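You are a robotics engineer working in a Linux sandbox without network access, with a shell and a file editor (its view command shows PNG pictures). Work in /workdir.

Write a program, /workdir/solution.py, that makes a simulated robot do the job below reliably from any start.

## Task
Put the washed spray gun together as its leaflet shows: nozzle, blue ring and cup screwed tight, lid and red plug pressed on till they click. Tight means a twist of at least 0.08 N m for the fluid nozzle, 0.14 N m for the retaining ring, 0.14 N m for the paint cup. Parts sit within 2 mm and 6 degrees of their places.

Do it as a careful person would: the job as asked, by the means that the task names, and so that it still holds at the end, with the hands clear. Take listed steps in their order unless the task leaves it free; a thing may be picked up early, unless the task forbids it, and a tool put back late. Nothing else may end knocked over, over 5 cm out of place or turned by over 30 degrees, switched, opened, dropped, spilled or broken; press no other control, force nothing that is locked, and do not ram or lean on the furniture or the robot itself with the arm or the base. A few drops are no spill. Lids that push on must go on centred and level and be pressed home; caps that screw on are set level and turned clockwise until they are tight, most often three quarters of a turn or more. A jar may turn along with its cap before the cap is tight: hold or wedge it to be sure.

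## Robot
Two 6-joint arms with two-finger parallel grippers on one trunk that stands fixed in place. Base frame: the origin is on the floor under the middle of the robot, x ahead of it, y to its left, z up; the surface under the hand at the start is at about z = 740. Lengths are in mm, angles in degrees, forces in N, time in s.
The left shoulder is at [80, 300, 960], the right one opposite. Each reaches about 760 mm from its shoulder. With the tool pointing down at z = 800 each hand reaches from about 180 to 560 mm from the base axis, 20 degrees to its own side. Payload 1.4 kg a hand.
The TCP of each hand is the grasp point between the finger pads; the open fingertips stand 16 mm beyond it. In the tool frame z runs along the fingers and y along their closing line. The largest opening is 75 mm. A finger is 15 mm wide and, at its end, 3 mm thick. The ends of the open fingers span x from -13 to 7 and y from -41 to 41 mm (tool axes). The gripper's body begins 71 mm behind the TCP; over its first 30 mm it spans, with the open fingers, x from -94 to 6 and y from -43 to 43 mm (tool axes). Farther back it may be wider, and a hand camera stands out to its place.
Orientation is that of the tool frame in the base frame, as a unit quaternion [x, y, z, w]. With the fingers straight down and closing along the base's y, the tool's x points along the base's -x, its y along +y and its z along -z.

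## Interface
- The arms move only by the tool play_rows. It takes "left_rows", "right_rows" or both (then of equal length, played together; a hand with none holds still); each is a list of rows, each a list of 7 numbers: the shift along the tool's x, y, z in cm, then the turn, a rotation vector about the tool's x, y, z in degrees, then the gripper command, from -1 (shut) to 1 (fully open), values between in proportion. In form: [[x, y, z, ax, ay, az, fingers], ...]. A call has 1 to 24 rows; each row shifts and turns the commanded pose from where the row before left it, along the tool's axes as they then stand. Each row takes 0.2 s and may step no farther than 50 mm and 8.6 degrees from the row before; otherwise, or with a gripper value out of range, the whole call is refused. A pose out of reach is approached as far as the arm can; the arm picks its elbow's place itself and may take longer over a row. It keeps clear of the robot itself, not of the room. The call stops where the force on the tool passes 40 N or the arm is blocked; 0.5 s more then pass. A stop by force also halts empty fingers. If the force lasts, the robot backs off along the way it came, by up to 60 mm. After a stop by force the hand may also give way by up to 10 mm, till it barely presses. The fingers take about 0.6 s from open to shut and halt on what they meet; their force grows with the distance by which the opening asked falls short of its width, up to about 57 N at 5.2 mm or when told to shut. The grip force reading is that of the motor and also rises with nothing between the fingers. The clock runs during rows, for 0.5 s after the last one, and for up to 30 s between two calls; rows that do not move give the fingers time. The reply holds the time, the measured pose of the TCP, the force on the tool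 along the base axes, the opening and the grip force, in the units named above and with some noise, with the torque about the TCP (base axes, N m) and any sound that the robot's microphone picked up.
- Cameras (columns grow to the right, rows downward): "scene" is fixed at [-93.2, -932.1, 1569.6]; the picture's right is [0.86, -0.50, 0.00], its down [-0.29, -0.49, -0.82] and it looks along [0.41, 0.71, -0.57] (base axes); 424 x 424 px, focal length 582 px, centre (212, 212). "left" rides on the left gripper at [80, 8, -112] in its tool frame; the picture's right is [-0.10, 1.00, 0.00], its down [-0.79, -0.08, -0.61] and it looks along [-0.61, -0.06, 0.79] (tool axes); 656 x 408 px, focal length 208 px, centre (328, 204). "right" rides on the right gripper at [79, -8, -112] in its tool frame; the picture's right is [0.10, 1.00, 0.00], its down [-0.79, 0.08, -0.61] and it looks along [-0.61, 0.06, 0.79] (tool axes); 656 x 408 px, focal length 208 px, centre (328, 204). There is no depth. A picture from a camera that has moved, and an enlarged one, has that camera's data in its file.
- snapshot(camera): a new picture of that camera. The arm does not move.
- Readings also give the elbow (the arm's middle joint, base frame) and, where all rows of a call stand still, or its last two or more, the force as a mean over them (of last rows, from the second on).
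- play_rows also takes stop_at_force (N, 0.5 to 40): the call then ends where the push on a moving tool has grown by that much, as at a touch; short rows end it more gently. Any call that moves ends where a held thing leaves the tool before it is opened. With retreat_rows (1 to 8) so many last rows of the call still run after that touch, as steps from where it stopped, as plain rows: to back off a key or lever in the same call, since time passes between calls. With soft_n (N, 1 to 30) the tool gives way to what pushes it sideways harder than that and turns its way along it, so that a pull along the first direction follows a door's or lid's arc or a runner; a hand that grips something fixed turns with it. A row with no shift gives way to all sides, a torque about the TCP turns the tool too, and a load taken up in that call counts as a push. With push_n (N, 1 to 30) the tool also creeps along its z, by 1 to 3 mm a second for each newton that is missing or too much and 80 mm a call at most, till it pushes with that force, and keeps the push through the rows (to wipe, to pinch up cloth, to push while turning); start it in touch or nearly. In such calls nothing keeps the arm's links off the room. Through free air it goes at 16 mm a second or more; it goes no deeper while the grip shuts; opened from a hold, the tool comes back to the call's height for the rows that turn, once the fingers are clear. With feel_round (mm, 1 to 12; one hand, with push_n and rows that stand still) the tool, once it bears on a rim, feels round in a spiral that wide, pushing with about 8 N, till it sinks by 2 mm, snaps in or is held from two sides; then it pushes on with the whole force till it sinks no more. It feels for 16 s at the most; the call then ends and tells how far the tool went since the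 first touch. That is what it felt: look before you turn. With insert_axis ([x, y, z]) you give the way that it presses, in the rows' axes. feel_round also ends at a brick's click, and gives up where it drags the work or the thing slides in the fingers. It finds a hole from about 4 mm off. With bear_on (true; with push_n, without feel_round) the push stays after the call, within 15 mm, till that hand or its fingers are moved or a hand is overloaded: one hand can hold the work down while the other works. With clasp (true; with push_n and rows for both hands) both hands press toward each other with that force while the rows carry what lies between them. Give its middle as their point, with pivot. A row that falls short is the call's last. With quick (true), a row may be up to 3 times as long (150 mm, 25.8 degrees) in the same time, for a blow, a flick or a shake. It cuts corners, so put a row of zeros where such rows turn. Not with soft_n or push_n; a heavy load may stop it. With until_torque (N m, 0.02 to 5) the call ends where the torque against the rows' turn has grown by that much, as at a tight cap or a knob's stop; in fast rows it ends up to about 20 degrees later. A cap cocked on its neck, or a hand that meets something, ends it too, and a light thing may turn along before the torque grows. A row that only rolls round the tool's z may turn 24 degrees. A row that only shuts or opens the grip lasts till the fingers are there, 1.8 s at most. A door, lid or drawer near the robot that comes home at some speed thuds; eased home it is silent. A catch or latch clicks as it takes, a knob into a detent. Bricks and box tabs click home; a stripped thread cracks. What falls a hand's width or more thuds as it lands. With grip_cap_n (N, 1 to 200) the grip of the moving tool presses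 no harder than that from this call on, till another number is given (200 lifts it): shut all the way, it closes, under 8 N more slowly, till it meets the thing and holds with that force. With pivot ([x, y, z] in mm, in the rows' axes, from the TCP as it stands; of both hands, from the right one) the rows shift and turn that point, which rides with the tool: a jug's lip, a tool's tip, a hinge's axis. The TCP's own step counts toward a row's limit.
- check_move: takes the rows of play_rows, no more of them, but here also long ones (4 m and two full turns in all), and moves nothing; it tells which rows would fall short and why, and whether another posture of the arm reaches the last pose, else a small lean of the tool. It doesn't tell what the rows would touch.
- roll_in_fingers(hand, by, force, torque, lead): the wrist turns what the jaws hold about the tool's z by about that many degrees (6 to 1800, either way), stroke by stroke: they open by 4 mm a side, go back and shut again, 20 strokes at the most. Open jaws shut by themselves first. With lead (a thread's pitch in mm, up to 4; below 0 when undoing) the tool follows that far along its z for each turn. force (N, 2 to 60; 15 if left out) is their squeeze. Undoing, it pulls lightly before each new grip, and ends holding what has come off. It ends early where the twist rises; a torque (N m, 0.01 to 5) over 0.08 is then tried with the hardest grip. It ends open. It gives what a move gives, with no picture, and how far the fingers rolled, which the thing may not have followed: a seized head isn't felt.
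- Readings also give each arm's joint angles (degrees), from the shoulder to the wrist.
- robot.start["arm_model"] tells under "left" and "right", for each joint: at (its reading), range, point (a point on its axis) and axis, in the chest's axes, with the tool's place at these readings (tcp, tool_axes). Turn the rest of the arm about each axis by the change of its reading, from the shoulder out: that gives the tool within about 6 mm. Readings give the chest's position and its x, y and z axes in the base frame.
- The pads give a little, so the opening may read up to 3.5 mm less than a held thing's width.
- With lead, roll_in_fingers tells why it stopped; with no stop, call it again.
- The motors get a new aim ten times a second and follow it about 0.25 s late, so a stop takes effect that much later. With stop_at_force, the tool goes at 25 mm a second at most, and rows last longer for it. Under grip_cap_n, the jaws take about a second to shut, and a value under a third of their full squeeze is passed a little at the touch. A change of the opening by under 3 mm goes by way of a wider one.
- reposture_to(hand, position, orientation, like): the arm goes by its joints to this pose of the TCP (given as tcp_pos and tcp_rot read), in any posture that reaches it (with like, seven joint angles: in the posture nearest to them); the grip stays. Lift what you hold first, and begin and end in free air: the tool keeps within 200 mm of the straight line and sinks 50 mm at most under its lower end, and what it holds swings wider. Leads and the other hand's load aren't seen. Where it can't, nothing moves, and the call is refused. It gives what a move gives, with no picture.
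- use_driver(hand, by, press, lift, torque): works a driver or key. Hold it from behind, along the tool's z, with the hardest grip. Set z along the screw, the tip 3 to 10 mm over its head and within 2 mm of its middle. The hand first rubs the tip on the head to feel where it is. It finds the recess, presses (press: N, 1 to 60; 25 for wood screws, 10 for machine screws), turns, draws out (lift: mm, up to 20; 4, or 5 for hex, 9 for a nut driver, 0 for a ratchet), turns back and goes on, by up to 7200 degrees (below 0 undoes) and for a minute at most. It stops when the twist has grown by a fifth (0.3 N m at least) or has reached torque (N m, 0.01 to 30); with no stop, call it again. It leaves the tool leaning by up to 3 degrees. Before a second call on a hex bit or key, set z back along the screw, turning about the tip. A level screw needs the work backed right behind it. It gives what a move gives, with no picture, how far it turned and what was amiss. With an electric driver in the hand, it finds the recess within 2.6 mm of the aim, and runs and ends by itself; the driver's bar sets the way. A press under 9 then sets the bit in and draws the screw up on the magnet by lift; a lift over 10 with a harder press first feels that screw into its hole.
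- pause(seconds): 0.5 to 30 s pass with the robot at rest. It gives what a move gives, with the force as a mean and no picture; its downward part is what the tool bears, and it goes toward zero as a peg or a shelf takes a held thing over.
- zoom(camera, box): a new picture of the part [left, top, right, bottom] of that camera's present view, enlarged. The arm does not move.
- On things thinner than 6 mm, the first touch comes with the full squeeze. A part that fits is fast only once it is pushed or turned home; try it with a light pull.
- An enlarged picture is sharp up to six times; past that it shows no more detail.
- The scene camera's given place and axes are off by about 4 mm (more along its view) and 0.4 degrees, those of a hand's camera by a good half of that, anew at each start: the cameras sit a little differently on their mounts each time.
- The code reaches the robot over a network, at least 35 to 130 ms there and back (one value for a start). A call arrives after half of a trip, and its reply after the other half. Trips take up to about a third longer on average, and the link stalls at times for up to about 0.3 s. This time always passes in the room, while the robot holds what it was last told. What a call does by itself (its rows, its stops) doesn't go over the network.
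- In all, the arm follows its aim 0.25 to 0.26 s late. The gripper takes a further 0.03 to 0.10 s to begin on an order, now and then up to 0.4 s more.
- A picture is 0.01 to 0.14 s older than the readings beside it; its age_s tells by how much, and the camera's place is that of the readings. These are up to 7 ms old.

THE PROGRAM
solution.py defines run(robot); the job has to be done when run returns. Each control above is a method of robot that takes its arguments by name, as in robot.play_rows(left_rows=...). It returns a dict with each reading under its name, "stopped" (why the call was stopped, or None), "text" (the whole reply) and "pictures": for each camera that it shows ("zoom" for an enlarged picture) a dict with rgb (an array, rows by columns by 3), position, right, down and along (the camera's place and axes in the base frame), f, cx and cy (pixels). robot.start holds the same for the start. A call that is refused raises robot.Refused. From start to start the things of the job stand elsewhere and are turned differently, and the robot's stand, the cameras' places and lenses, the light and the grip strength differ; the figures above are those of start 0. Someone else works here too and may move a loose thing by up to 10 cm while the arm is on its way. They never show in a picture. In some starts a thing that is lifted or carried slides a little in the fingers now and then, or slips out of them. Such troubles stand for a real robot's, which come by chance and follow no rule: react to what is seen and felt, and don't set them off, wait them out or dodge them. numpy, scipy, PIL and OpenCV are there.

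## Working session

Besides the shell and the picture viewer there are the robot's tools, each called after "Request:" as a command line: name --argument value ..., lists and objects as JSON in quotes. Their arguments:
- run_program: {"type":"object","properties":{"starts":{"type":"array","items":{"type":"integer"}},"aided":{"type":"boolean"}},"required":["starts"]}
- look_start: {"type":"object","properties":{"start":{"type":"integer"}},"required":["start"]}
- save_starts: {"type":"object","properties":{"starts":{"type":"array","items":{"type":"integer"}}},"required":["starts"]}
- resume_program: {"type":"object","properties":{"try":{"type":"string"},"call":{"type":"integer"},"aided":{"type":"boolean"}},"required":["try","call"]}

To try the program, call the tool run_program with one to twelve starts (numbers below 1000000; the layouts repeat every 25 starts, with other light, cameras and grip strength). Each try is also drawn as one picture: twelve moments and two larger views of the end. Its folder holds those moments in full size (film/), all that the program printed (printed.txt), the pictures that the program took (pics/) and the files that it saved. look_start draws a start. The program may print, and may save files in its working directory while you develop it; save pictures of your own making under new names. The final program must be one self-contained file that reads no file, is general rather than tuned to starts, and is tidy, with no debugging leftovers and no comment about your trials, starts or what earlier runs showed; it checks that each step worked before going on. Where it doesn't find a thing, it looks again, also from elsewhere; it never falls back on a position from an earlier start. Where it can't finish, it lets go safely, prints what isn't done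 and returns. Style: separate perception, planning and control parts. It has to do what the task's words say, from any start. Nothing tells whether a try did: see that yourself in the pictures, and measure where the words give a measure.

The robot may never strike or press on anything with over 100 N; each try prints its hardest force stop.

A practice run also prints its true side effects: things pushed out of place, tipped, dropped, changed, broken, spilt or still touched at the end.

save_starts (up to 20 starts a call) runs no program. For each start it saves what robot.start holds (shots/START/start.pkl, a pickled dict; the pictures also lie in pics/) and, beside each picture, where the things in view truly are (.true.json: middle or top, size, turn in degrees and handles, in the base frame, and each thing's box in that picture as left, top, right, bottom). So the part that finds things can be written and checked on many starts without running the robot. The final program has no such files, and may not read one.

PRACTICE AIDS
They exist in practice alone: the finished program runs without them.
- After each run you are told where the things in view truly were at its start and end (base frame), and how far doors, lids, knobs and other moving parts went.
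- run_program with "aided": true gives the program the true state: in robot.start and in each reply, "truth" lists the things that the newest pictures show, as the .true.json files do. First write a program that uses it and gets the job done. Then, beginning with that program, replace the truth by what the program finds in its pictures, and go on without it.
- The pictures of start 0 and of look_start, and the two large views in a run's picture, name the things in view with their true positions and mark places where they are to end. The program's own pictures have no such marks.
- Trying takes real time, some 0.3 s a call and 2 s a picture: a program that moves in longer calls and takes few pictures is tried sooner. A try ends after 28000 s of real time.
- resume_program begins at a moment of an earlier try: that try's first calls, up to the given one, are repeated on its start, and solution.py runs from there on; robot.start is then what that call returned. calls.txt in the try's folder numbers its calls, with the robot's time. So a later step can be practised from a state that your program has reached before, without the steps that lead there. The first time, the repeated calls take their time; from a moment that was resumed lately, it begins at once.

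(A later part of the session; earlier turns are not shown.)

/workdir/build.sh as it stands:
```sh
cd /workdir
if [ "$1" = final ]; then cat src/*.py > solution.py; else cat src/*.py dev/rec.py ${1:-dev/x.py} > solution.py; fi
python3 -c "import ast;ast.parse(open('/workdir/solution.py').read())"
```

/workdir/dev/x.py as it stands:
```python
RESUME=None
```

```bash
cd /workdir && cat src/o_fitter.py src/p_job.py
```

```text
# =====================================================================================
# Control: fitting a part
# =====================================================================================

class Fitter:
    """One hand's work on one part, from the table to its seat on the gun."""
    GIVE = 0.17             # mm by which the hand is higher than it reads, for each newton that it bears down with
    HARD_GRIP = 45.0
    THREAD_TURNS = 3.0

    def __init__(self, mover, scout, bench, part):
        self.mover, self.scout, self.bench, self.part = mover, scout, bench, part
        self.arm, self.grasp = None, None

    @property
    def seat(self):
        return self.bench.over_place(self.part, self.part.seat)

    @property
    def hover(self):
        """A height at which the part is well clear of the gun."""
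        return self.bench.stack(self.part.place, self.part.name).shape.top + 22

    # ---- taking

    def choose_grasp(self, body):
        """Chooses the hand, and its way of taking the part to the gun. Returns whether there is one."""
        bench, part = self.bench, PARTS[self.part.name]
        self.part = part = replace(part, pinch=max(part.pinch, bench.table + 1 - body.pose.p[2]))
        yaw = bearing(bench.gun.R[:, 0]) if part.lined_up else None
        for arm, gap in itertools.product(self.mover.nearest_first(body.pose.p), (FINGER_GAP, 3.5)):
            self.arm, self.grasp = arm, Planner(arm, bench.obstacles(part.name)).grasp(part, body, self.seat, self.hover - part.seat, yaw, gap)
            if self.grasp:
                self.mover.rest(self.mover.other(arm))
                return True
        return False

    def taking(self, body):
        """The tool's pose that takes the part where it is this body."""
        heading = self.grasp.take + self.part.by_flats * wrap(body.yaw - self.grasp.take, 60)
        return grasp_pose(self.part, body.pose.p, heading, self.grasp.lean)

    def reach_down(self, goal, lift):
        """Brings the open fingers from free air round the part."""
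        self.arm.go_line(goal.shifted(lift))
        self.arm.feel_way(goal.shifted(unit(lift) * 3))
        if np.linalg.norm(self.arm.settle(goal, across=0.8)) > 3:
            raise Trouble(f"the fingers do not get round the {self.part.name}")

    def spot(self, span):
        body = self.bench.loose[self.part.name]
        fit = self.scout.spot(self.arm.picture_of(body.middle, body.shape.reach + span + 4), self.part, body, span)
        if fit is None:
            raise Trouble(f"the {self.part.name} is not where it was")
        self.bench.loose[self.part.name] = fit.body
        return fit.body

    def pick(self):
        arm, part, grasp = self.arm, self.part, self.grasp
        arm.set_opening(grasp.opening)
        self.mover.travel(arm, self.taking(self.bench.loose[part.name]).shifted(grasp.lift))
        self.reach_down(self.taking(self.spot(8)), grasp.lift)
        body = self.spot(2)
        arm.settle(self.taking(body), across=0.8)
        arm.take(part, body)
        del self.bench.loose[part.name]
        low = arm.tool
        arm.feel_way(low.shifted(UP * 16))
        arm.go_line(low.shifted(grasp.lift + UP * 16), 60)

    # ---- setting on

    def holding(self, height):
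        """The tool's pose in which the held part stands upright at this height over its place."""
        tool, held = self.arm.tool, self.arm.held
        level = rotvec(Rotation.align_vectors([UP], [held.axis])[0].as_matrix())
        tool = tool.turned(level, held.pose.p)
        heading = self.grasp.put
        if self.part.lined_up:
            wanted = tool_heading(tool) + self.bench.out_of_line(held.turned(level))
            heading = np.clip(heading + wrap(wanted - heading, 180), *self.grasp.span)
        tool = tool.turned(UP * wrap(heading - tool_heading(tool)), held.pose.p)
        return tool.shifted(self.bench.over_place(self.part, height) - held.pose.p)

    @property
    def height(self):
        return self.bench.bearings(self.part, self.arm.held)[1] + self.GIVE * max(self.arm.force[2], 0)

    def bring(self):
        self.mover.travel(self.arm, self.holding(self.hover))
        self.scout.post_watcher(self.arm, self.bench.over_place(self.part, self.hover - 22))
        self.scout.find_held(self.arm, self.part)
        self.arm.settle(self.holding(self.hover - 16), self.arm.load.pose.p, across=1.0, height=2.0)

    def line_up(self, height):
        """Holds the part over its place till the cameras agree that it is."""
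        for _ in range(3):
            self.arm.settle(self.holding(height), self.arm.load.pose.p)
            self.scout.find_held(self.arm, self.part)
            aside, _, tilt = self.bench.bearings(self.part, self.arm.held)
            if aside < 1.3 and tilt < 2:
                return

    def lower(self):
        """Lowers the part step by step till it rests or jams. Returns the height that it gets to."""
        arm, part, aim = self.arm, self.part, self.height
        force = 13 if part.fit == "press" else 8
        lowest = part.rest - 2.5 * (part.pinch > 0)
        while aim > lowest and (arm.force[2] < force or self.height < aim + 2):
            start, aim = self.holding(aim), max(aim - 2.5, lowest)
            if arm.go_line(self.holding(aim), 10, start=start, free=False, stop_at_force=force + 7) and self.height > aim + 2:
                break
        return self.height

    def set_on(self):
        """Gets the held part down to where it rests on the gun."""
        height = self.part.entry + 3
        for _ in range(6):
            self.line_up(height)
            reached = self.lower()
            if reached < self.part.rest + 2:
                self.ease_off()
                self.scout.find_held(self.arm, self.part)
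                _, reached, tilt = self.bench.bearings(self.part, self.arm.held)
                if reached < self.part.rest + 2.2 and tilt < 5:
                    return
            height = min(reached + 4, self.part.entry + 4)
            self.arm.go_line(self.holding(height), 20)
        raise Trouble(f"the {self.part.name} does not go on")

    def ease_off(self):
        """Stops bearing down."""
        for _ in range(3):
            if self.arm.force[2] > 4:
                self.arm.follow([self.arm.tool.shifted(UP * self.GIVE * self.arm.force[2])], free=False)

    def press_home(self):
        arm, aim = self.arm, self.height
        arm.squeeze(self.HARD_GRIP)
        while not arm.heard and arm.force[2] < 28 and aim > self.part.seat - 25:
            aim -= 2
            arm.follow([self.holding(aim)], free=False, rest=2)
        self.ease_off()

    def withdraw(self):
        """Opens the fingers and lifts them off the gun."""
        arm = self.arm
        arm.set_opening(self.part.width + 2 * FINGER_GAP)
        stack = self.bench.stack(self.part.place)
        arm.go_line(arm.tool.shifted(UP * (stack.pose.p[2] + stack.shape.top + 20 - arm.tool.out(FINGER_CORNER)[2])), 40)

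    def note_fitted(self, height, yaw):
        """Notes the part as standing upright on the gun."""
        place = self.bench.over_place(self.part, np.clip(height, self.part.seat, self.part.rest))
        self.bench.fitted[self.part.name] = Body(self.part.shape, upright(place, yaw))

    def let_go(self, height):
        """Leaves the held part on the gun, where it should now stand at this height."""
        self.note_fitted(height, self.arm.held.yaw)
        self.withdraw()

    # ---- turning

    def start_thread(self):
        """The first stroke, in the grip that brought the part."""
        self.mover.rest(self.mover.other(self.arm))
        start = self.holding(self.part.rest - 1.5)
        self.arm.go_round(start, self.arm.held.pose.p, self.grasp.span[0] - tool_heading(start), free=False, until_torque=self.part.torque)
        self.ease_off()

    def reach_fitted(self):
        """Brings the open fingers of the hand that can best turn the fitted part round it.

        Returns the lean of that hand, and the lowest and highest heading that it can have.
        """
        bench, part = self.bench, self.part
        lift = UP * (bench.stack(part.place).shape.top + 20 - part.seat - part.pinch)
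        for arm in self.mover.nearest_first(self.seat):
            turning = Planner(arm, bench.obstacles(part.name)).best_turning(part, self.seat, lift[2])
            if turning:
                break
        else:
            raise Trouble(f"there is no room to turn the {part.name}")
        self.arm, (lean, low, high) = arm, turning
        self.mover.rest(self.mover.other(arm))
        arm.set_opening(part.width + 2 * FINGER_GAP)
        self.mover.travel(arm, grasp_pose(part, self.seat, (low + high) / 2, lean).shifted(lift))
        body = self.look()
        self.note_fitted(bench.bearings(part, body)[1], body.yaw)
        self.mover.rest(self.mover.other(arm))
        pose = grasp_pose(part, bench.fitted[part.name].pose.p, (low + high) / 2, lean)
        self.reach_down(pose, lift + self.seat - bench.fitted[part.name].pose.p)
        return turning

    def strokes(self, angle):
        """Turns the part where it stands on the gun by this angle (clockwise if negative), stroke by stroke.

        Ends early where a screwed part resists in two strokes running, and returns whether it did.
        """
        lean, low, high = self.reach_fitted()
        arm, part = self.arm, self.part
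        way, end, resisted = np.sign(angle), (low + high) / 2, 0
        while angle * way > 0.5 and resisted < 2:
            body = self.bench.fitted[part.name]
            stroke = min(angle * way, high - low)
            start = (low + high) / 2 - way * stroke / 2
            start += part.by_flats * way * ((way * (body.yaw - start) + 5) % 60 - 5)
            pose = grasp_pose(part, body.pose.p, start, lean)
            arm.go_round(grasp_pose(part, body.pose.p, end, lean), body.pose.p, start - end, step=8)
            arm.settle(pose, across=1.0, height=1.2)
            turned, stopped = self.stroke(pose, body, np.clip(start + way * stroke, low, high) - start, gently=resisted > 0)
            resisted = (resisted + 1 if abs(turned) < 30 else 1) if stopped else 0
            angle, end = angle - (turned if part.fit == "screw" else angle), start + turned
        self.withdraw()
        return resisted == 2

    def stroke(self, pose, body, angle, gently):
        """Grips the part in this pose, turns it and lets go. Returns how far the hand turned, and whether the part resisted."""
        arm, part = self.arm, self.part
        screwed, height = part.fit == "screw", self.bench.bearings(part, body)[1]
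        lead = screwed * (part.rest - part.seat) / self.THREAD_TURNS / 360
        arm.grip_part(part, self.HARD_GRIP if screwed else part.squeeze)
        before = tool_heading(arm.tool)
        stopped = arm.go_round(pose, body.pose.p, angle, -lead * angle, step=3 if gently else 6, free=False,
                               until_torque=(part.torque or 0.3) * (2 if angle > 0 else 1))
        turned = wrap(tool_heading(arm.tool) - before)
        arm.set_opening(part.width + 2 * FINGER_GAP)
        self.note_fitted(height + lead * turned, tool_heading(arm.tool) if part.by_flats else body.yaw + turned)
        return turned, bool(stopped)

    # ---- checking

    def look(self, good=lambda body: True):
        """The part as it stands on the gun; seen from another side too, if it seems amiss."""
        seen = None
        for apart in (60, 40):
            seen = self.scout.find_fitted(self.arm, self.part, apart) or seen
            if seen and good(seen):
                break
        if seen is None:
            del self.bench.fitted[self.part.name]
            raise Trouble(f"the {self.part.name} is not on the gun")
        return seen

    def sits(self, body):
        aside, height, tilt = self.bench.bearings(self.part, body)
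        return aside < 2.6 and abs(height - self.part.seat) < 1.7 and tilt < 4.5

    def is_seated(self):
        part, body = self.part, self.look(self.sits)
        self.bench.fitted[part.name] = body
        if self.sits(body):
            loosely = part.fit == "set" and self.bench.bearings(part, body)[0] > 0.8
            self.bench.fitted[part.name] = Body(part.shape, upright([*(body.pose.p if loosely else self.seat)[:2], self.seat[2]], body.yaw))
        return self.sits(body)


# =====================================================================================
# The job
# =====================================================================================

class Job:
    ATTEMPTS = 6

    def __init__(self, robot):
        self.bench = Bench(table=740.0)
        self.mover = Mover(robot, self.bench)
        self.scout = Scout(self.mover, self.bench)
        self.done = []

    def fitter(self, name):
        return Fitter(self.mover, self.scout, self.bench, PARTS[name])

    def carry_out(self):
        for name in PARTS:
            if name not in self.done:
                self.keep_trying(name)
                self.done.append(name)
        for arm in self.mover.arms:
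            self.mover.rest(arm)

    def keep_trying(self, name):
        for attempt in range(self.ATTEMPTS):
            try:
                return self.mount(name, attempt)
            except Trouble as trouble:
                print(f"{name}: {trouble}")
                self.recover(name)
        raise Trouble(f"the {name} could not be fitted")

    def mount(self, name, attempt):
        bench, fitter = self.bench, self.fitter(name)
        if name not in bench.loose or not self.scout.all_in_place(bench.loose[name].pose.p):
            self.scout.survey()
        if name not in bench.loose:
            raise Trouble("it is not to be seen")
        if not fitter.choose_grasp(bench.loose[name]):
            raise Trouble("no hand can take it")
        fitter.pick()
        fitter.bring()
        fitter.arm.heard.clear()
        fitter.set_on()
        part = fitter.part
        if part.fit == "press":
            fitter.press_home()
        if part.fit == "screw":
            fitter.start_thread()
        fitter.let_go(part.rest if part.fit == "screw" else part.seat)
        if name == "ring":
            self.line_up_cap(fitter.arm)
        if part.fit == "screw" and not fitter.strokes(-5 * 360):
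            raise Trouble("it does not get tight")
        if not fitter.is_seated():
            raise Trouble("it is not seated")
        if name in ("air cap", "ring"):
            self.line_up_cap(fitter.arm)

    def line_up_cap(self, arm):
        fitter = self.fitter("air cap")
        fitter.arm, fitter.part = arm, replace(fitter.part, pinch=14)
        for _ in range(4):
            if not fitter.is_seated():
                raise Trouble("the air cap is not seated")
            angle = self.bench.out_of_line(self.bench.fitted["air cap"])
            if abs(angle) < 2.5:
                return
            fitter.strokes(angle)
        raise Trouble("the air cap does not stay in line")

    def recover(self, name):
        if any(arm.load for arm in self.mover.arms) or name in self.bench.fitted:
            raise RuntimeError("no recovery yet")
        for arm in self.mover.arms:
            arm.set_opening(arm.opening + 15)
            arm.go_line(arm.tool.shifted(UP * 30), 40)
            self.mover.rest(arm)
        self.bench.loose.pop(name, None)


def run(robot):
    Job(robot).carry_out()
```

```bash
cd /workdir && sh build.sh && ls runs | tail -5
```

```text
028_start3
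029_start3
030_start3
031_start3
032_start3
```

Request:
run_program --starts '[0,1,3]' --aided true

```text
start 0: the program ran to its end; ended at 1685 s after 1056 calls; force stops 0; side effects: none; picture: runs/033_start0/film.png
truly, at the start (base frame, mm): head gasket middle [455.0, 142.0, 758.0], turned -90.0 degrees; air baffle middle [368.0, 195.0, 744.0], turned -90.0 degrees; air cap middle [609.0, 91.0, 757.0], turned -103.0 degrees; stick filter middle [535.0, -235.0, 765.0], turned -90.0 degrees; paint strainer middle [372.0, -153.0, 750.0], turned -53.0 degrees; fluid nozzle middle [651.0, 167.0, 751.0], turned -76.0 degrees; retaining ring middle [553.0, 162.0, 752.0], turned -94.0 degrees; paint cup middle [535.0, -290.0, 790.0], turned -90.0 degrees; cup lid middle [330.0, -319.0, 751.0], turned -71.0 degrees; vent plug middle [620.0, -225.0, 755.0], turned -90.0 degrees; holly diamond middle [500.0, 300.0, 746.0], turned -7.0 degrees; walnut diamond middle [495.0, 370.0, 746.0], turned 5.0 degrees; walnut diamond middle [610.0, 300.0, 746.0], turned 3.0 degrees; holly diamond middle [605.0, 370.0, 746.0], turned -4.0 degrees; padauk square middle [705.0, 295.0, 746.0], turned -95.0 degrees; candle stand top middle [590.0, 545.0, 753.0], turned -90.0 degrees
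truly, at the end (base frame, mm): air cap middle [475.0, -60.0, 930.0], turned -90.0 degrees; retaining ring middle [475.0, -60.0, 908.0], turned -118.0 degrees; paint cup middle [475.0, -145.0, 898.0], turned -71.0 degrees; cup lid middle [475.0, -145.0, 946.0], turned -46.0 degrees; vent plug middle [475.0, -145.0, 960.0], turned -84.0 degrees; walnut diamond middle [495.0, 370.0, 746.0], turned 5.0 degrees; holly diamond middle [500.0, 300.0, 746.0], turned -7.0 degrees; holly diamond middle [605.0, 370.0, 746.0], turned -4.0 degrees; walnut diamond middle [610.0, 300.0, 746.0], turned 3.0 degrees; candle stand top middle [590.0, 545.0, 753.0], turned -90.0 degrees
gasket: the gasket is not where it was
gasket: the gasket is not where it was
gasket: the gasket is not where it was
air cap: the part slipped out of the fingers
done 10

start 1: the program ran to its end; ended at 765 s after 454 calls; force stops 0; side effects: none; picture: runs/033_start1/film.png
truly, at the start (base frame, mm): head gasket middle [455.0, 142.0, 758.0], turned -90.0 degrees; air baffle middle [381.0, 163.0, 744.0], turned -104.0 degrees; air cap middle [569.0, 129.0, 757.0], turned -80.0 degrees; stick filter middle [535.0, -235.0, 765.0], turned -90.0 degrees; paint strainer middle [331.0, -219.0, 750.0], turned -86.0 degrees; fluid nozzle middle [511.0, 225.0, 751.0], turned -83.0 degrees; retaining ring middle [605.0, 232.0, 752.0], turned -81.0 degrees; paint cup middle [535.0, -290.0, 790.0], turned -90.0 degrees; cup lid middle [360.0, -335.0, 751.0], turned -95.0 degrees; vent plug middle [620.0, -225.0, 755.0], turned -90.0 degrees; holly diamond middle [500.0, 300.0, 746.0], turned -7.0 degrees; walnut diamond middle [495.0, 370.0, 746.0], turned 5.0 degrees; walnut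 diamond middle [610.0, 300.0, 746.0], turned 3.0 degrees; holly diamond middle [605.0, 370.0, 746.0], turned -4.0 degrees; padauk square middle [705.0, 295.0, 746.0], turned -95.0 degrees; candle stand top middle [590.0, 545.0, 753.0], turned -90.0 degrees
truly, at the end (base frame, mm): head gasket middle [475.0, -60.0, 902.0], turned -109.0 degrees; air cap middle [475.0, -60.0, 930.0], turned -90.0 degrees; fluid nozzle middle [475.0, -60.0, 925.0], turned -131.0 degrees; retaining ring middle [475.0, -60.0, 908.0], turned -115.0 degrees; paint cup middle [535.0, -290.0, 790.0], turned -90.0 degrees; cup lid middle [360.0, -335.0, 751.0], turned -95.0 degrees; vent plug middle [620.0, -225.0, 755.0], turned -90.0 degrees; spray gun leaflet middle [785.0, -71.0, 873.0], turned -96.0 degrees; holly diamond middle [500.0, 300.0, 746.0], turned -7.0 degrees
ring: the other hand finds no place to look from
 2223, in recover
    raise RuntimeError("no recovery yet")
RuntimeError: no recovery yet

done 4

start 3: the program ran to its end; ended at 320 s after 233 calls; force stops 0; side effects: none; picture: runs/033_start3/film.png
truly, at the start (base frame, mm): head gasket middle [455.0, 142.0, 758.0], turned -90.0 degrees; air baffle middle [424.0, 82.0, 744.0], turned -81.0 degrees; air cap middle [565.0, 119.0, 757.0], turned -128.0 degrees; stick filter middle [535.0, -235.0, 765.0], turned -90.0 degrees; paint strainer middle [409.0, -179.0, 750.0], turned -114.0 degrees; fluid nozzle middle [506.0, 139.0, 751.0], turned -119.0 degrees; retaining ring middle [714.0, 126.0, 752.0], turned -115.0 degrees; paint cup middle [535.0, -290.0, 790.0], turned -90.0 degrees; cup lid middle [333.0, -321.0, 751.0], turned -63.0 degrees; vent plug middle [620.0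, -225.0, 755.0], turned -90.0 degrees; holly diamond middle [500.0, 300.0, 746.0], turned -7.0 degrees; walnut diamond middle [495.0, 370.0, 746.0], turned 5.0 degrees; walnut diamond middle [610.0, 300.0, 746.0], turned 3.0 degrees; holly diamond middle [605.0, 370.0, 746.0], turned -4.0 degrees; padauk square middle [705.0, 295.0, 746.0], turned -95.0 degrees; candle stand top middle [590.0, 545.0, 753.0], turned -90.0 degrees
truly, at the end (base frame, mm): head gasket middle [475.0, -60.0, 902.0], turned -105.0 degrees; air baffle middle [475.0, -60.0, 908.0], turned -85.0 degrees; air cap middle [565.0, 119.0, 757.0], turned -128.0 degrees; stick filter middle [535.0, -235.0, 765.0], turned -90.0 degrees; paint strainer middle [409.0, -179.0, 750.0], turned -114.0 degrees; fluid nozzle middle [475.0, -60.0, 927.0], turned -160.0 degrees; retaining ring middle [714.0, 126.0, 752.0], turned -115.0 degrees; paint cup middle [535.0, -290.0, 790.0], turned -90.0 degrees; cup lid middle [333.0, -321.0, 751.0], turned -63.0 degrees; vent plug middle [620.0, -225.0, 755.0], turned -90.0 degrees; holly diamond middle [500.0, 300.0, 746.0], turned -7.0 degrees; spray gun leaflet middle [863.0, -181.0, 873.0], turned -93.0 degrees; walnut diamond middle [610.0, 300.0, 746.0], turned 3.0 degrees
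nozzle: a pose is out of reach
 2223, in recover
    raise RuntimeError("no recovery yet")
RuntimeError: no recovery yet

done 2
```

```bash
cd /workdir && cut -c1-200 runs/033_start0/log.txt | head -230
```

```text
   0 == mark gasket call 0 t [] cpu 0
   0 MOUNT gasket 0
   0  survey
  52   calibrate: 24 views table 734.0 boards 2
  52   find_gun _
  53    aim_camera: left True heading -54 dist 240
  54    aim_camera: right True heading 36 dist 331
  56    spot_place: Fit(head[470.32 -61.27 914.86] y0.0 t0.0 s0.58 n339)
  58    spot_place: Fit(inlet[ 470.63 -146.22  862.28] y0.0 t0.0 s0.63 n348)
  58   find_parts _
  60    aim_camera: left True heading -19 dist 241
  61    spot_part: baffle left guess [365.46 193.47 733.99] -> [-2.74  0.38  1.67] y0 s0.86 n386 c0.76 TRUE 368 195 740 y-90 t0
  62    aim_camera: left True heading -13 dist 240
  63    spot_part: nozzle left guess [648.21 166.2  733.99] -> [-3.2  -0.27  0.43] y14 s0.78 n377 c0.78 TRUE 651 167 740 y-76 t0
  64    aim_camera: left True heading -16 dist 241
  65    spot_part: ring left guess [549.33 160.55 733.99] -> [-1.94 -0.19  2.  ] y-0 s0.65 n415 c0.85 TRUE 553 162 740 y-94 t0
  66    aim_camera: left True heading -22 dist 240
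  67    spot_part: gasket left guess [452.   139.96 749.99] -> [-1.66 -0.16  0.98] y0 s0.76 n380 c0.85 TRUE 455 142 756 y-90 t0
  67    spot_part: gasket left guess [452.   139.96 733.99] -> [13.53 -6.47 -0.29] y-0 s0.49 n381 c0.75 TRUE 455 142 756 y-90 t0
  68    aim_camera: left True heading -21 dist 240
  69    spot_part: air cap left guess [602.93  89.9  733.99] -> [ 1.06  0.26 -0.93] y77 s0.59 n402 c0.81 TRUE 609 91 740 y-103 t0
  71    aim_camera: right True heading 25 dist 241
  72    spot_part: strainer right guess [ 369.26 -155.21  733.99] -> [-0.92  0.93 -1.27] y-0 s0.66 n471 c0.87 TRUE 372 -153 740 y-53 t0
  73    aim_camera: right True heading -12 dist 241
  74    spot_part: plug right guess [ 616.69 -226.14  739.99] -> [ 0.04 -0.2  -1.16] y-0 s0.68 n148 c0.92 TRUE 620 -225 746 y-90 t0
  74    spot_part: plug right guess [ 616.69 -226.14  733.99] -> [ 2.78 -0.8   2.11] y0 s0.71 n233 c0.92 TRUE 620 -225 746 y-90 t0
  75    aim_camera: right True heading 7 dist 241
  76    spot_part: filter right guess [ 530.85 -236.26  744.99] -> [ 1.23 -0.09 -0.13] y-0 s0.65 n115 c0.89 TRUE 535 -235 751 y-90 t0
  76    spot_part: filter right guess [ 530.85 -236.26  733.99] -> NONE (Fit(filter[ 538.11 -235.68  735.06] y0.0 t0.0 s0.37 n190) c0.89) TRUE 535 -235 751 y-90 t0
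  77    aim_camera: right True heading 0 dist 240
  78    spot_part: cup right guess [ 544.28 -293.79  741.99] -> [-12.07   2.48  -1.07] y-0 s0.57 n482 c0.71 TRUE 535 -290 748 y-90 t0
  78    spot_part: cup right guess [ 544.28 -293.79  733.99] -> NONE (Fit(cup[ 539.08 -290.77  735.78] y0.0 t0.0 s0.37 n525) c0.71) TRUE 535 -290 748 y-90 t0
  79    aim_camera: right True heading -6 dist 240
  80    spot_part: lid right guess [ 329.23 -325.55  733.99] -> [-1.61  5.   -1.83] y0 s0.70 n541 c0.91 TRUE 330 -319 740 y-71 t0
  80   find_parts: clutter [ 513 -445  570   72   30] [249 418  13  19   9] [450 139  49  49   8] [491 369  64  33  18] [587 450 249  57  30] [497 300  28  58  18] [ 536 -274  139   82   22] [605 298 
  81  choose_grasp: True left Grasp(take -22 lean 35 open 45.0 lift [ 0.   0.  31.5] put -41 span [-81.36  -1.36])
  81  pick
  84   spot_part: gasket left guess [450.34 139.79 750.97] -> [-0.37 -0.21 -0.66] y0 s0.87 n380 c0.66 TRUE 455 142 756 y-90 t0
  88   spot_part: gasket left guess [449.97 139.58 750.31] -> NONE (Fit(gasket[450.29 139.03 750.04] y0.0 t0.0 s0.85 n379) c0.21) TRUE 455 142 756 y-90 t0
  88   !! pick the gasket is not where it was
  88  !! TROUBLE gasket the gasket is not where it was
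  94 == mark gasket call 94 t 154.5 cpu 24
  94 MOUNT gasket 1
  94  survey
 146   find_parts _
 147    aim_camera: left True heading -19 dist 240
 148    spot_part: baffle left guess [365.88 193.61 733.99] -> [-3.63 -0.18  1.42] y0 s0.85 n386 c0.78 TRUE 368 195 740 y-90 t0
 149    aim_camera: left True heading -12 dist 240
 150    spot_part: nozzle left guess [648.13 166.5  733.99] -> [-2.97 -0.26  0.58] y14 s0.76 n378 c0.80 TRUE 651 167 740 y-76 t0
 151    aim_camera: left True heading -16 dist 240
 152    spot_part: ring left guess [548.82 160.82 733.99] -> [-1.51 -0.68  2.  ] y-0 s0.63 n416 c0.85 TRUE 553 162 740 y-94 t0
 153    aim_camera: left True heading -22 dist 241
 154    spot_part: gasket left guess [452.   140.11 749.99] -> [-1.83 -1.02  1.43] y0 s0.79 n381 c0.85 TRUE 455 142 756 y-90 t0
 154    spot_part: gasket left guess [452.   140.11 733.99] -> [14.83 -8.13  0.51] y-0 s0.45 n381 c0.78 TRUE 455 142 756 y-90 t0
 155    aim_camera: left True heading -20 dist 241
 156    spot_part: air cap left guess [603.    89.98 733.99] -> [ 0.72  0.22 -0.96] y78 s0.59 n402 c0.81 TRUE 609 91 740 y-103 t0
 158    aim_camera: right True heading 25 dist 240
 159    spot_part: strainer right guess [ 369.51 -154.7   733.99] -> [-1.29  0.49 -1.23] y-0 s0.67 n471 c0.87 TRUE 372 -153 740 y-53 t0
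 160    aim_camera: right True heading -13 dist 241
 161    spot_part: plug right guess [ 616.4  -225.86  739.99] -> [ 0.15  0.94 -1.16] y-0 s0.68 n148 c0.91 TRUE 620 -225 746 y-90 t0
 161    spot_part: plug right guess [ 616.4  -225.86  733.99] -> [2.73 0.37 2.22] y0 s0.72 n234 c0.91 TRUE 620 -225 746 y-90 t0
 162    aim_camera: right True heading -13 dist 240
 163    spot_part: filter right guess [ 531.54 -235.71  744.99] -> [ 0.22  0.29 -0.26] y-0 s0.65 n113 c0.87 TRUE 535 -235 751 y-90 t0
 163    spot_part: filter right guess [ 531.54 -235.71  733.99] -> NONE (Fit(filter[ 537.1  -236.62  735.88] y0.0 t0.0 s0.41 n190) c0.87) TRUE 535 -235 751 y-90 t0
 164    aim_camera: right True heading 0 dist 240
 165    spot_part: cup right guess [ 543.46 -293.11  741.99] -> [-10.75   3.81  -1.2 ] y-0 s0.60 n482 c0.71 TRUE 535 -290 748 y-90 t0
 165    spot_part: cup right guess [ 543.46 -293.11  733.99] -> NONE (Fit(cup[ 539.35 -288.36  735.39] y0.0 t0.0 s0.39 n525) c0.71) TRUE 535 -290 748 y-90 t0
 166    aim_camera: right True heading -5 dist 240
 167    spot_part: lid right guess [ 329.45 -325.52  733.99] -> [-1.71  4.69 -1.88] y0 s0.70 n541 c0.90 TRUE 330 -319 740 y-71 t0
 167   find_parts: clutter [ 513 -447  570   69   30] [450 139  49  49   8] [489 368  65  33  18] [585 448 246  60  30] [495 300  28  55  18] [ 537 -274  139   79   22] [605 298  31  64  18] [603 370 
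 168  choose_grasp: True left Grasp(take -22 lean 35 open 45.0 lift [ 0.   0.  31.5] put -41 span [-81.36  -1.36])
 168  pick
 171   spot_part: gasket left guess [450.17 139.09 751.43] -> [ 0.37  0.84 -0.96] y-0 s0.90 n379 c0.72 TRUE 455 142 756 y-90 t0
 175   spot_part: gasket left guess [450.54 139.92 750.46] -> NONE (Fit(gasket[450.74 140.16 750.14] y-0.0 t0.0 s0.84 n379) c0.21) TRUE 455 142 756 y-90 t0
 175   !! pick the gasket is not where it was
 175  !! TROUBLE gasket the gasket is not where it was
 181 == mark gasket call 181 t 285.6 cpu 34
 181 MOUNT gasket 2
 181  survey
 233   find_parts _
 234    aim_camera: left True heading -19 dist 240
 235    spot_part: baffle left guess [365.48 193.95 733.99] -> [-3.3  -1.01  1.02] y0 s0.85 n386 c0.78 TRUE 368 195 740 y-90 t0
 236    aim_camera: left True heading -12 dist 240
 237    spot_part: nozzle left guess [648.12 166.53 733.99] -> [-3.1  -0.41  0.72] y14 s0.77 n378 c0.82 TRUE 651 167 740 y-76 t0
 238    aim_camera: left True heading -16 dist 240
 239    spot_part: ring left guess [548.53 161.01 733.99] -> [-1.16 -0.14  1.87] y-0 s0.64 n415 c0.85 TRUE 553 162 740 y-94 t0
 240    aim_camera: left True heading -22 dist 241
 241    spot_part: gasket left guess [452.   140.49 749.99] -> [-1.75 -0.88  1.13] y0 s0.77 n381 c0.84 TRUE 455 142 756 y-90 t0
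 241    spot_part: gasket left guess [452.   140.49 733.99] -> [13.94 -7.4  -0.55] y-0 s0.49 n381 c0.75 TRUE 455 142 756 y-90 t0
 242    aim_camera: left True heading -21 dist 240
 243    spot_part: air cap left guess [603.01  90.12 733.99] -> [ 0.95 -0.35 -0.63] y77 s0.59 n402 c0.80 TRUE 609 91 740 y-103 t0
 245    aim_camera: right True heading 25 dist 240
 246    spot_part: strainer right guess [ 369.56 -154.67  733.99] -> [-1.18  0.02 -1.07] y-0 s0.67 n471 c0.87 TRUE 372 -153 740 y-53 t0
 247    aim_camera: right True heading -12 dist 240
 248    spot_part: plug right guess [ 616.46 -225.94  739.99] -> [ 0.86 -0.69 -1.1 ] y-0 s0.67 n148 c0.92 TRUE 620 -225 746 y-90 t0
 248    spot_part: plug right guess [ 616.46 -225.94  733.99] -> [ 3.51 -1.29  2.23] y0 s0.70 n233 c0.92 TRUE 620 -225 746 y-90 t0
 249    aim_camera: right True heading 7 dist 240
 250    spot_part: filter right guess [ 531.45 -235.8   744.99] -> [ 0.49 -0.27 -0.22] y-0 s0.62 n113 c0.89 TRUE 535 -235 751 y-90 t0
 250    spot_part: filter right guess [ 531.45 -235.8   733.99] -> NONE (Fit(filter[ 537.69 -235.45  735.23] y0.0 t0.0 s0.35 n190) c0.89) TRUE 535 -235 751 y-90 t0
 251    spot_part: cup right guess [ 543.91 -294.11  741.99] -> [-10.42   2.32  -2.29] y-0 s0.59 n480 c0.69 TRUE 535 -290 748 y-90 t0
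 251    spot_part: cup right guess [ 543.91 -294.11  733.99] -> NONE (Fit(cup[ 537.5  -292.21  735.57] y0.0 t0.0 s0.40 n506) c0.69) TRUE 535 -290 748 y-90 t0
 252    aim_camera: right True heading -5 dist 240
 253    spot_part: lid right guess [ 329.36 -325.69  733.99] -> [-1.93  6.02 -1.51] y0 s0.71 n541 c0.90 TRUE 330 -319 740 y-71 t0
 253   find_parts: clutter [ 513 -447  570   69   30] [450 139  49  49   8] [489 368  65  33  18] [587 450 249  57  30] [495 300  28  55  21] [ 537 -274  139   79   22] [605 298  31  64  18] [603 370 
 254  choose_grasp: True left Grasp(take -22 lean 35 open 45.0 lift [ 0.   0.  31.5] put -41 span [-81.36  -1.36])
 254  pick
 257   spot_part: gasket left guess [450.25 139.62 751.12] -> [ 0.16  0.59 -0.6 ] y0 s0.89 n379 c0.72 TRUE 455 142 756 y-90 t0
 261   spot_part: gasket left guess [450.41 140.21 750.53] -> NONE (Fit(gasket[450.39 139.38 750.2 ] y0.0 t0.0 s0.85 n379) c0.24) TRUE 455 142 756 y-90 t0
 261   !! pick the gasket is not where it was
 261  !! TROUBLE gasket the gasket is not where it was
 267 == mark gasket call 267 t 419.2 cpu 48
 267 MOUNT gasket 3
 267  survey
 319   find_parts _
 320    aim_camera: left True heading -20 dist 240
 321    spot_part: baffle left guess [365.41 193.58 733.99] -> [-3.12 -0.13  1.02] y0 s0.87 n386 c0.78 TRUE 368 195 740 y-90 t0
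 322    aim_camera: left True heading -12 dist 240
 323    spot_part: nozzle left guess [647.78 166.27 733.99] -> [-2.63  0.3   0.6 ] y14 s0.76 n378 c0.83 TRUE 651 167 740 y-76 t0
 324    aim_camera: left True heading -16 dist 241
 325    spot_part: ring left guess [548.8  160.83 733.99] -> [-1.55 -0.64  1.94] y-0 s0.65 n415 c0.85 TRUE 553 162 740 y-94 t0
 326    aim_camera: left True heading -22 dist 240
 327    spot_part: gasket left guess [452.   140.28 749.99] -> [-1.34 -0.72  0.94] y0 s0.78 n380 c0.84 TRUE 455 142 756 y-90 t0
 327    spot_part: gasket left guess [452.   140.28 733.99] -> [13.45 -5.65  0.02] y-0 s0.46 n381 c0.75 TRUE 455 142 756 y-90 t0
 328    aim_camera: left True heading -21 dist 240
 329    spot_part: air cap left guess [603.03  90.09 733.99] -> [ 0.62  0.22 -1.  ] y77 s0.59 n402 c0.80 TRUE 609 91 740 y-103 t0
 331    aim_camera: right True heading 26 dist 240
 332    spot_part: strainer right guess [ 369.54 -154.65  733.99] -> [-1.55  0.7  -1.27] y-0 s0.67 n472 c0.88 TRUE 372 -153 740 y-53 t0
 333    aim_camera: right True heading -13 dist 240
 334    spot_part: plug right guess [ 616.54 -225.82  739.99] -> [-0.28 -0.74 -1.32] y-0 s0.67 n148 c0.93 TRUE 620 -225 746 y-90 t0
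 334    spot_part: plug right guess [ 616.54 -225.82  733.99] -> [ 2.35 -1.35  1.99] y0 s0.71 n234 c0.93 TRUE 620 -225 746 y-90 t0
 335    aim_camera: right True heading -13 dist 241
 336    spot_part: filter right guess [ 531.55 -235.64  744.99] -> [ 0.05 -0.03 -0.41] y-0 s0.65 n113 c0.87 TRUE 535 -235 751 y-90 t0
 336    spot_part: filter right guess [ 531.55 -235.64  733.99] -> NONE (Fit(filter[ 537.08 -236.95  735.44] y-0.0 t0.0 s0.37 n189) c0.87) TRUE 535 -235 751 y-90 t0
 337    aim_camera: right True heading 0 dist 240
 338    spot_part: cup right guess [ 542.87 -293.49  741.99] -> [-10.97   3.16  -1.3 ] y-0 s0.55 n482 c0.72 TRUE 535 -290 748 y-90 t0
 338    spot_part: cup right guess [ 542.87 -293.49  733.99] -> [-4.58  2.22  1.34] y0 s0.45 n525 c0.74 TRUE 535 -290 748 y-90 t0
 339    aim_camera: right True heading -5 dist 241
 340    spot_part: lid right guess [ 329.3  -325.57  733.99] -> [-1.97  4.96 -1.72] y0 s0.71 n541 c0.91 TRUE 330 -319 740 y-71 t0
 340   find_parts: clutter [ 513 -447  570   69   30] [450 139  49  49   8] [489 368  65  33  18] [587 450 249  57  30] [495 300  28  55  18] [ 537 -274  139   79   22] [605 298  31  64  18] [603 370 
 341  choose_grasp: True left Grasp(take -22 lean 35 open 45.0 lift [ 0.   0.  31.5] put -41 span [-81.36  -1.36])
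 341  pick
 344   spot_part: gasket left guess [450.66 139.56 750.93] -> [-0.4   0.72 -0.53] y-0 s0.88 n380 c0.72 TRUE 455 142 756 y-90 t0
 348   spot_part: gasket left guess [450.26 140.27 750.4 ] -> [ 0.3  -0.48 -0.27] y-0 s0.84 n379 c0.30 TRUE 455 142 756 y-90 t0
 350   take: op32.2 F[ 0.6  0.3 -0.2]
 352  pick: None [ -18.55  200.47 -116.64] tilt [0.04 0.03] F[-0.8  0.  -3.3] T0.0 op31.7 TRUE 457 141 804 y-97 t0
 352  bring
 355   aim_camera: right True heading 21 dist 331
 356   anchor: left [ 0.22  0.74 -0.46] span 6.0 s0.80 n347
 357   anchor: right [-0.49  1.86  0.43] span 6.0 s0.66 n343
 357   relate: gasket [ 1.13  0.98 24.16] tilt [-0.48 -0.03] moved [-0.03 -0.56  1.77] s0.82 n488 TRUE 476 -59 945 y-116 t1
 359  bring: None [-0.6   0.09  5.01] tilt [-0.   -0.04] F[-1.9  1.1 -1.8] T0.03 op31.7 TRUE 474 -60 925 y-117 t0
 359  set_on
 359   line_up -5
 365    anchor: left [-0.47 -0.12 -0.45] span 2.5 s0.83 n301
 366    relate: gasket [-0.98  0.1  -6.57] tilt [0.15 0.14] moved [-0.14  0.13  0.06] s0.86 n477 TRUE 474 -60 914 y-117 t0
 366   line_up: None [-0.98  0.1  -6.57] tilt [0.15 0.14] F[-1.8  1.3 -1.2] T0.02 op31.7 TRUE 474 -60 914 y-117 t0
 371   lower: -16.68 [ -0.39  -0.33 -17.02] tilt [0.11 0.09] F[ 1.  -0.6  2. ] T-0.03 op31.7 TRUE 475 -60 903 y-117 t0
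 372   anchor: left [0.27 0.05 0.33] span 2.2 s0.84 n267
 373   relate: gasket [ -0.28  -0.3  -17.15] tilt [0.03 0.03] moved [ 0.01 -0.02 -0.  ] s0.87 n423 TRUE 475 -60 903 y-117 t0
 373  set_on: None [ -0.28  -0.3  -17.15] tilt [0.03 0.03] F[ 1.  -0.6  2. ] T-0.03 op31.7 TRUE 475 -60 903 y-117 t0
 375  let_go: None  F[-2.5  2.8 -1.6] T0.04 op45.8 TRUE 475 -60 900 y-117 t0
 375  is_seated
 376   aim_camera: right True heading 20 dist 330
 377   anchor: left [-0.53 -0.12 -0.38] span 2.7 s0.86 n277
 378   anchor: right [-0.22  0.59 -0.01] span 2.4 s0.57 n292
 378   relate: gasket [ -0.22  -0.43 -20.57] tilt [0.13 0.22] moved [-0.22 -0.43  0.13] s0.78 n650 TRUE 475 -60 900 y-117 t0
 378  is_seated: True  F[-2.5  2.8 -1.6] T0.04 op45.8 TRUE 475 -60 900 y-117 t0
 378 == mark baffle call 378 t None cpu 65
 378 MOUNT baffle 0
 378  all_in_place [362.29 193.45 735.01]
 380   aim_camera: left True heading -19 dist 241
 381   spot_part: baffle left guess [362.29 193.45 733.99] -> [-0.23  0.6   0.89] y0 s0.87 n386 c0.78 TRUE 368 195 740 y-90 t0
 382   aim_camera: left True heading -16 dist 238
 383   spot_part: ring left guess [547.25 160.19 733.99] -> [-0.65  2.06  0.28] y-0 s0.76 n414 c0.85 TRUE 553 162 740 y-94 t0
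 383  choose_grasp: True left Grasp(take -19 lean 35 open 45.0 lift [ 0.   0.  31.8] put -41 span [-81.36  -1.36])
 383  pick
 386   spot_part: baffle left guess [362.05 194.06 734.88] -> [ 0.08 -0.12 -0.08] y0 s0.86 n384 c0.74 TRUE 368 195 740 y-90 t0
 390   spot_part: baffle left guess [362.14 193.93 734.8 ] -> [-0.4  -0.39 -0.46] y0 s0.92 n385 c0.73 TRUE 368 195 740 y-90 t0
 391   take: op31.5 F[-0.2  0.7  0.7]
 393  pick: None [-108.9   255.01 -133.55] tilt [0.04 0.01] F[ 0.8 -0.6 -1.6] T0.02 op31.5 TRUE 368 195 787 y-91 t0
 393  bring
 395   aim_camera: right True heading 20 dist 331
 396   anchor: left [0.56 0.04 0.45] span 2.1 s0.61 n488
 397   anchor: right [ 0.1  -0.25  0.02] span 2.4 s0.55 n497
 397   relate: baffle [ 1.6   0.11 24.11] tilt [-0.13  0.57] moved [ 0.08 -0.82  0.47] s0.72 n536 TRUE 477 -60 944 y-113 t0
 400  bring: None [0.3  0.08 6.54] tilt [-0.11  0.16] F[ 3.6 -4.   1.6] T0.04 op31.5 TRUE 475 -60 926 y-113 t0
 400  set_on
 400   line_up -5
 402    anchor: left [ 0.37  0.42 -0.04] span 2.5 s0.67 n416
 403    relate: baffle [ 0.64 -0.28 -4.87] tilt [-0.19  0.15] moved [-0.06  0.07  0.04] s0.76 n530 TRUE 475 -60 915 y-113 t0
 403   line_up: None [ 0.64 -0.28 -4.87] tilt [-0.19  0.15] F[-4.5  4.3 -1.2] T-0.04 op31.5 TRUE 475 -60 915 y-113 t0
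 409   lower: -15.78 [  0.31  -0.6  -16.73] tilt [-0.29  0.06] F[ 2.5 -2.7  5.6] T0.01 op31.5 TRUE 475 -60 904 y-113 t0
 411   anchor: left [-0.11  0.2  -0.4 ] span 2.2 s0.71 n367
 412   relate: baffle [  0.03  -0.4  -14.78] tilt [0.09 0.19] moved [-0.3   0.2   0.19] s0.76 n502 TRUE 475 -60 905 y-113 t0
 412  set_on: None [  0.03  -0.4  -14.78] tilt [0.09 0.19] F[-2.1  1.9 -1.4] T-0.03 op31.5 TRUE 475 -60 905 y-113 t0
 414  let_go: None  F[-3.1  3.  -2.1] T0.01 op45.4 TRUE 475 -60 904 y-114 t0
 414  is_seated
 414   aim_camera: right True heading 20 dist 336
 415   anchor: left [ 0.02 -0.35  0.32] span 2.6 s0.76 n370
 416   relate: baffle [ -0.04  -0.23 -16.3 ] tilt [ 0.12 -0.01] moved [-0.04 -0.23  0.4 ] s0.70 n730 TRUE 475 -60 904 y-114 t0
 416  is_seated: True  F[-3.1  3.  -2.1] T0.01 op45.4 TRUE 475 -60 904 y-114 t0
 416 == mark nozzle call 416 t None cpu 71
 416 MOUNT nozzle 0
 416  all_in_place [645.16 166.57 734.59]
 418   aim_camera: left True heading -12 dist 240
 419   spot_part: nozzle left guess [645.16 166.57 733.99] -> [-0.44 -1.53  0.25] y14 s0.74 n380 c0.80 TRUE 651 167 740 y-76 t0
 420   spot_part: air cap left guess [603.65  90.31 733.99] -> [-0.05 -0.96 -1.39] y77 s0.57 n404 c0.80 TRUE 609 91 740 y-103 t0
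 421   aim_camera: left True heading -16 dist 241
 422   spot_part: ring left guess [546.6  162.25 733.99] -> [ 0.82 -1.09  1.52] y-0 s0.76 n414 c0.85 TRUE 553 162 740 y-94 t0
 422  choose_grasp: True left Grasp(take 14 lean 40 open 31.0 lift [ 0.   0.  44.9] put -41 span [-91.36   8.64])
 422  pick
 425   spot_part: nozzle left guess [644.72 165.04 734.24] -> [ 0.02  0.99 -0.44] y14 s0.73 n367 c0.83 TRUE 651 167 740 y-76 t0
 430   spot_part: nozzle left guess [644.74 166.03 733.8 ] -> [1.1  0.18 0.67] y15 s0.79 n361 c0.76 TRUE 651 167 740 y-76 t0
 439   take: op18.4 F[-0.3  0.8  0.7]
 441  pick: None [ 175.15  227.07 -120.32] tilt [ 0.39 -0.1 ] F[-0.6  0.4 -2.3] T0.0 op18.4 TRUE 651 167 799 y-76 t1
 441  bring
 443   aim_camera: right True heading 20 dist 330
 444   anchor: left [-1.98 -1.03 -1.02] span 2.8 s0.67 n559
 445   anchor: right [-0.28  0.12 -0.5 ] span 2.1 s0.54 n606
 445   relate: nozzle [-2.47  0.81 17.37] tilt [-0.16 -0.41] moved [ 0.01 -0.49 -0.46] s0.71 n419 TRUE 473 -60 938 y-132 t1
 446  bring: None [0.11 0.43 6.47] tilt [-0.09 -0.13] F[-0.3 -0.2  1.6] T-0.04 op18.4 TRUE 477 -59 928 y-132 t0
 446  set_on
 446   line_up 3
 449    anchor: left [ 0.5   0.67 -0.21] span 2.3 s0.68 n564
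 450    relate: nozzle [1.64 1.09 2.87] tilt [ 0.42 -0.01] moved [-0.04  0.06 -0.07] s0.77 n417 TRUE 477 -59 924 y-132 t1
 452    anchor: left [0.85 0.68 0.23] span 2.1 s0.66 n573
 453    relate: nozzle [0.79 0.62 2.98] tilt [-0.13 -0.23] moved [-0.06  0.13 -0.01] s0.76 n418 TRUE 476 -60 924 y-132 t0
 453   line_up: None [0.79 0.62 2.98] tilt [-0.13 -0.23] F[-0.7  0.4 -1. ] T-0.03 op18.4 TRUE 476 -60 924 y-132 t0
 458   lower: -4.71 [-0.03  0.73 -5.34] tilt [-0.06 -0.16] F[ 1.  -0.6  3.7] T0.0 op18.4 TRUE 475 -60 916 y-132 t0
 459   anchor: left [ 0.21 -0.61  1.17] span 2.2 s0.69 n541
```

View /workdir/runs/033_start0/film.png

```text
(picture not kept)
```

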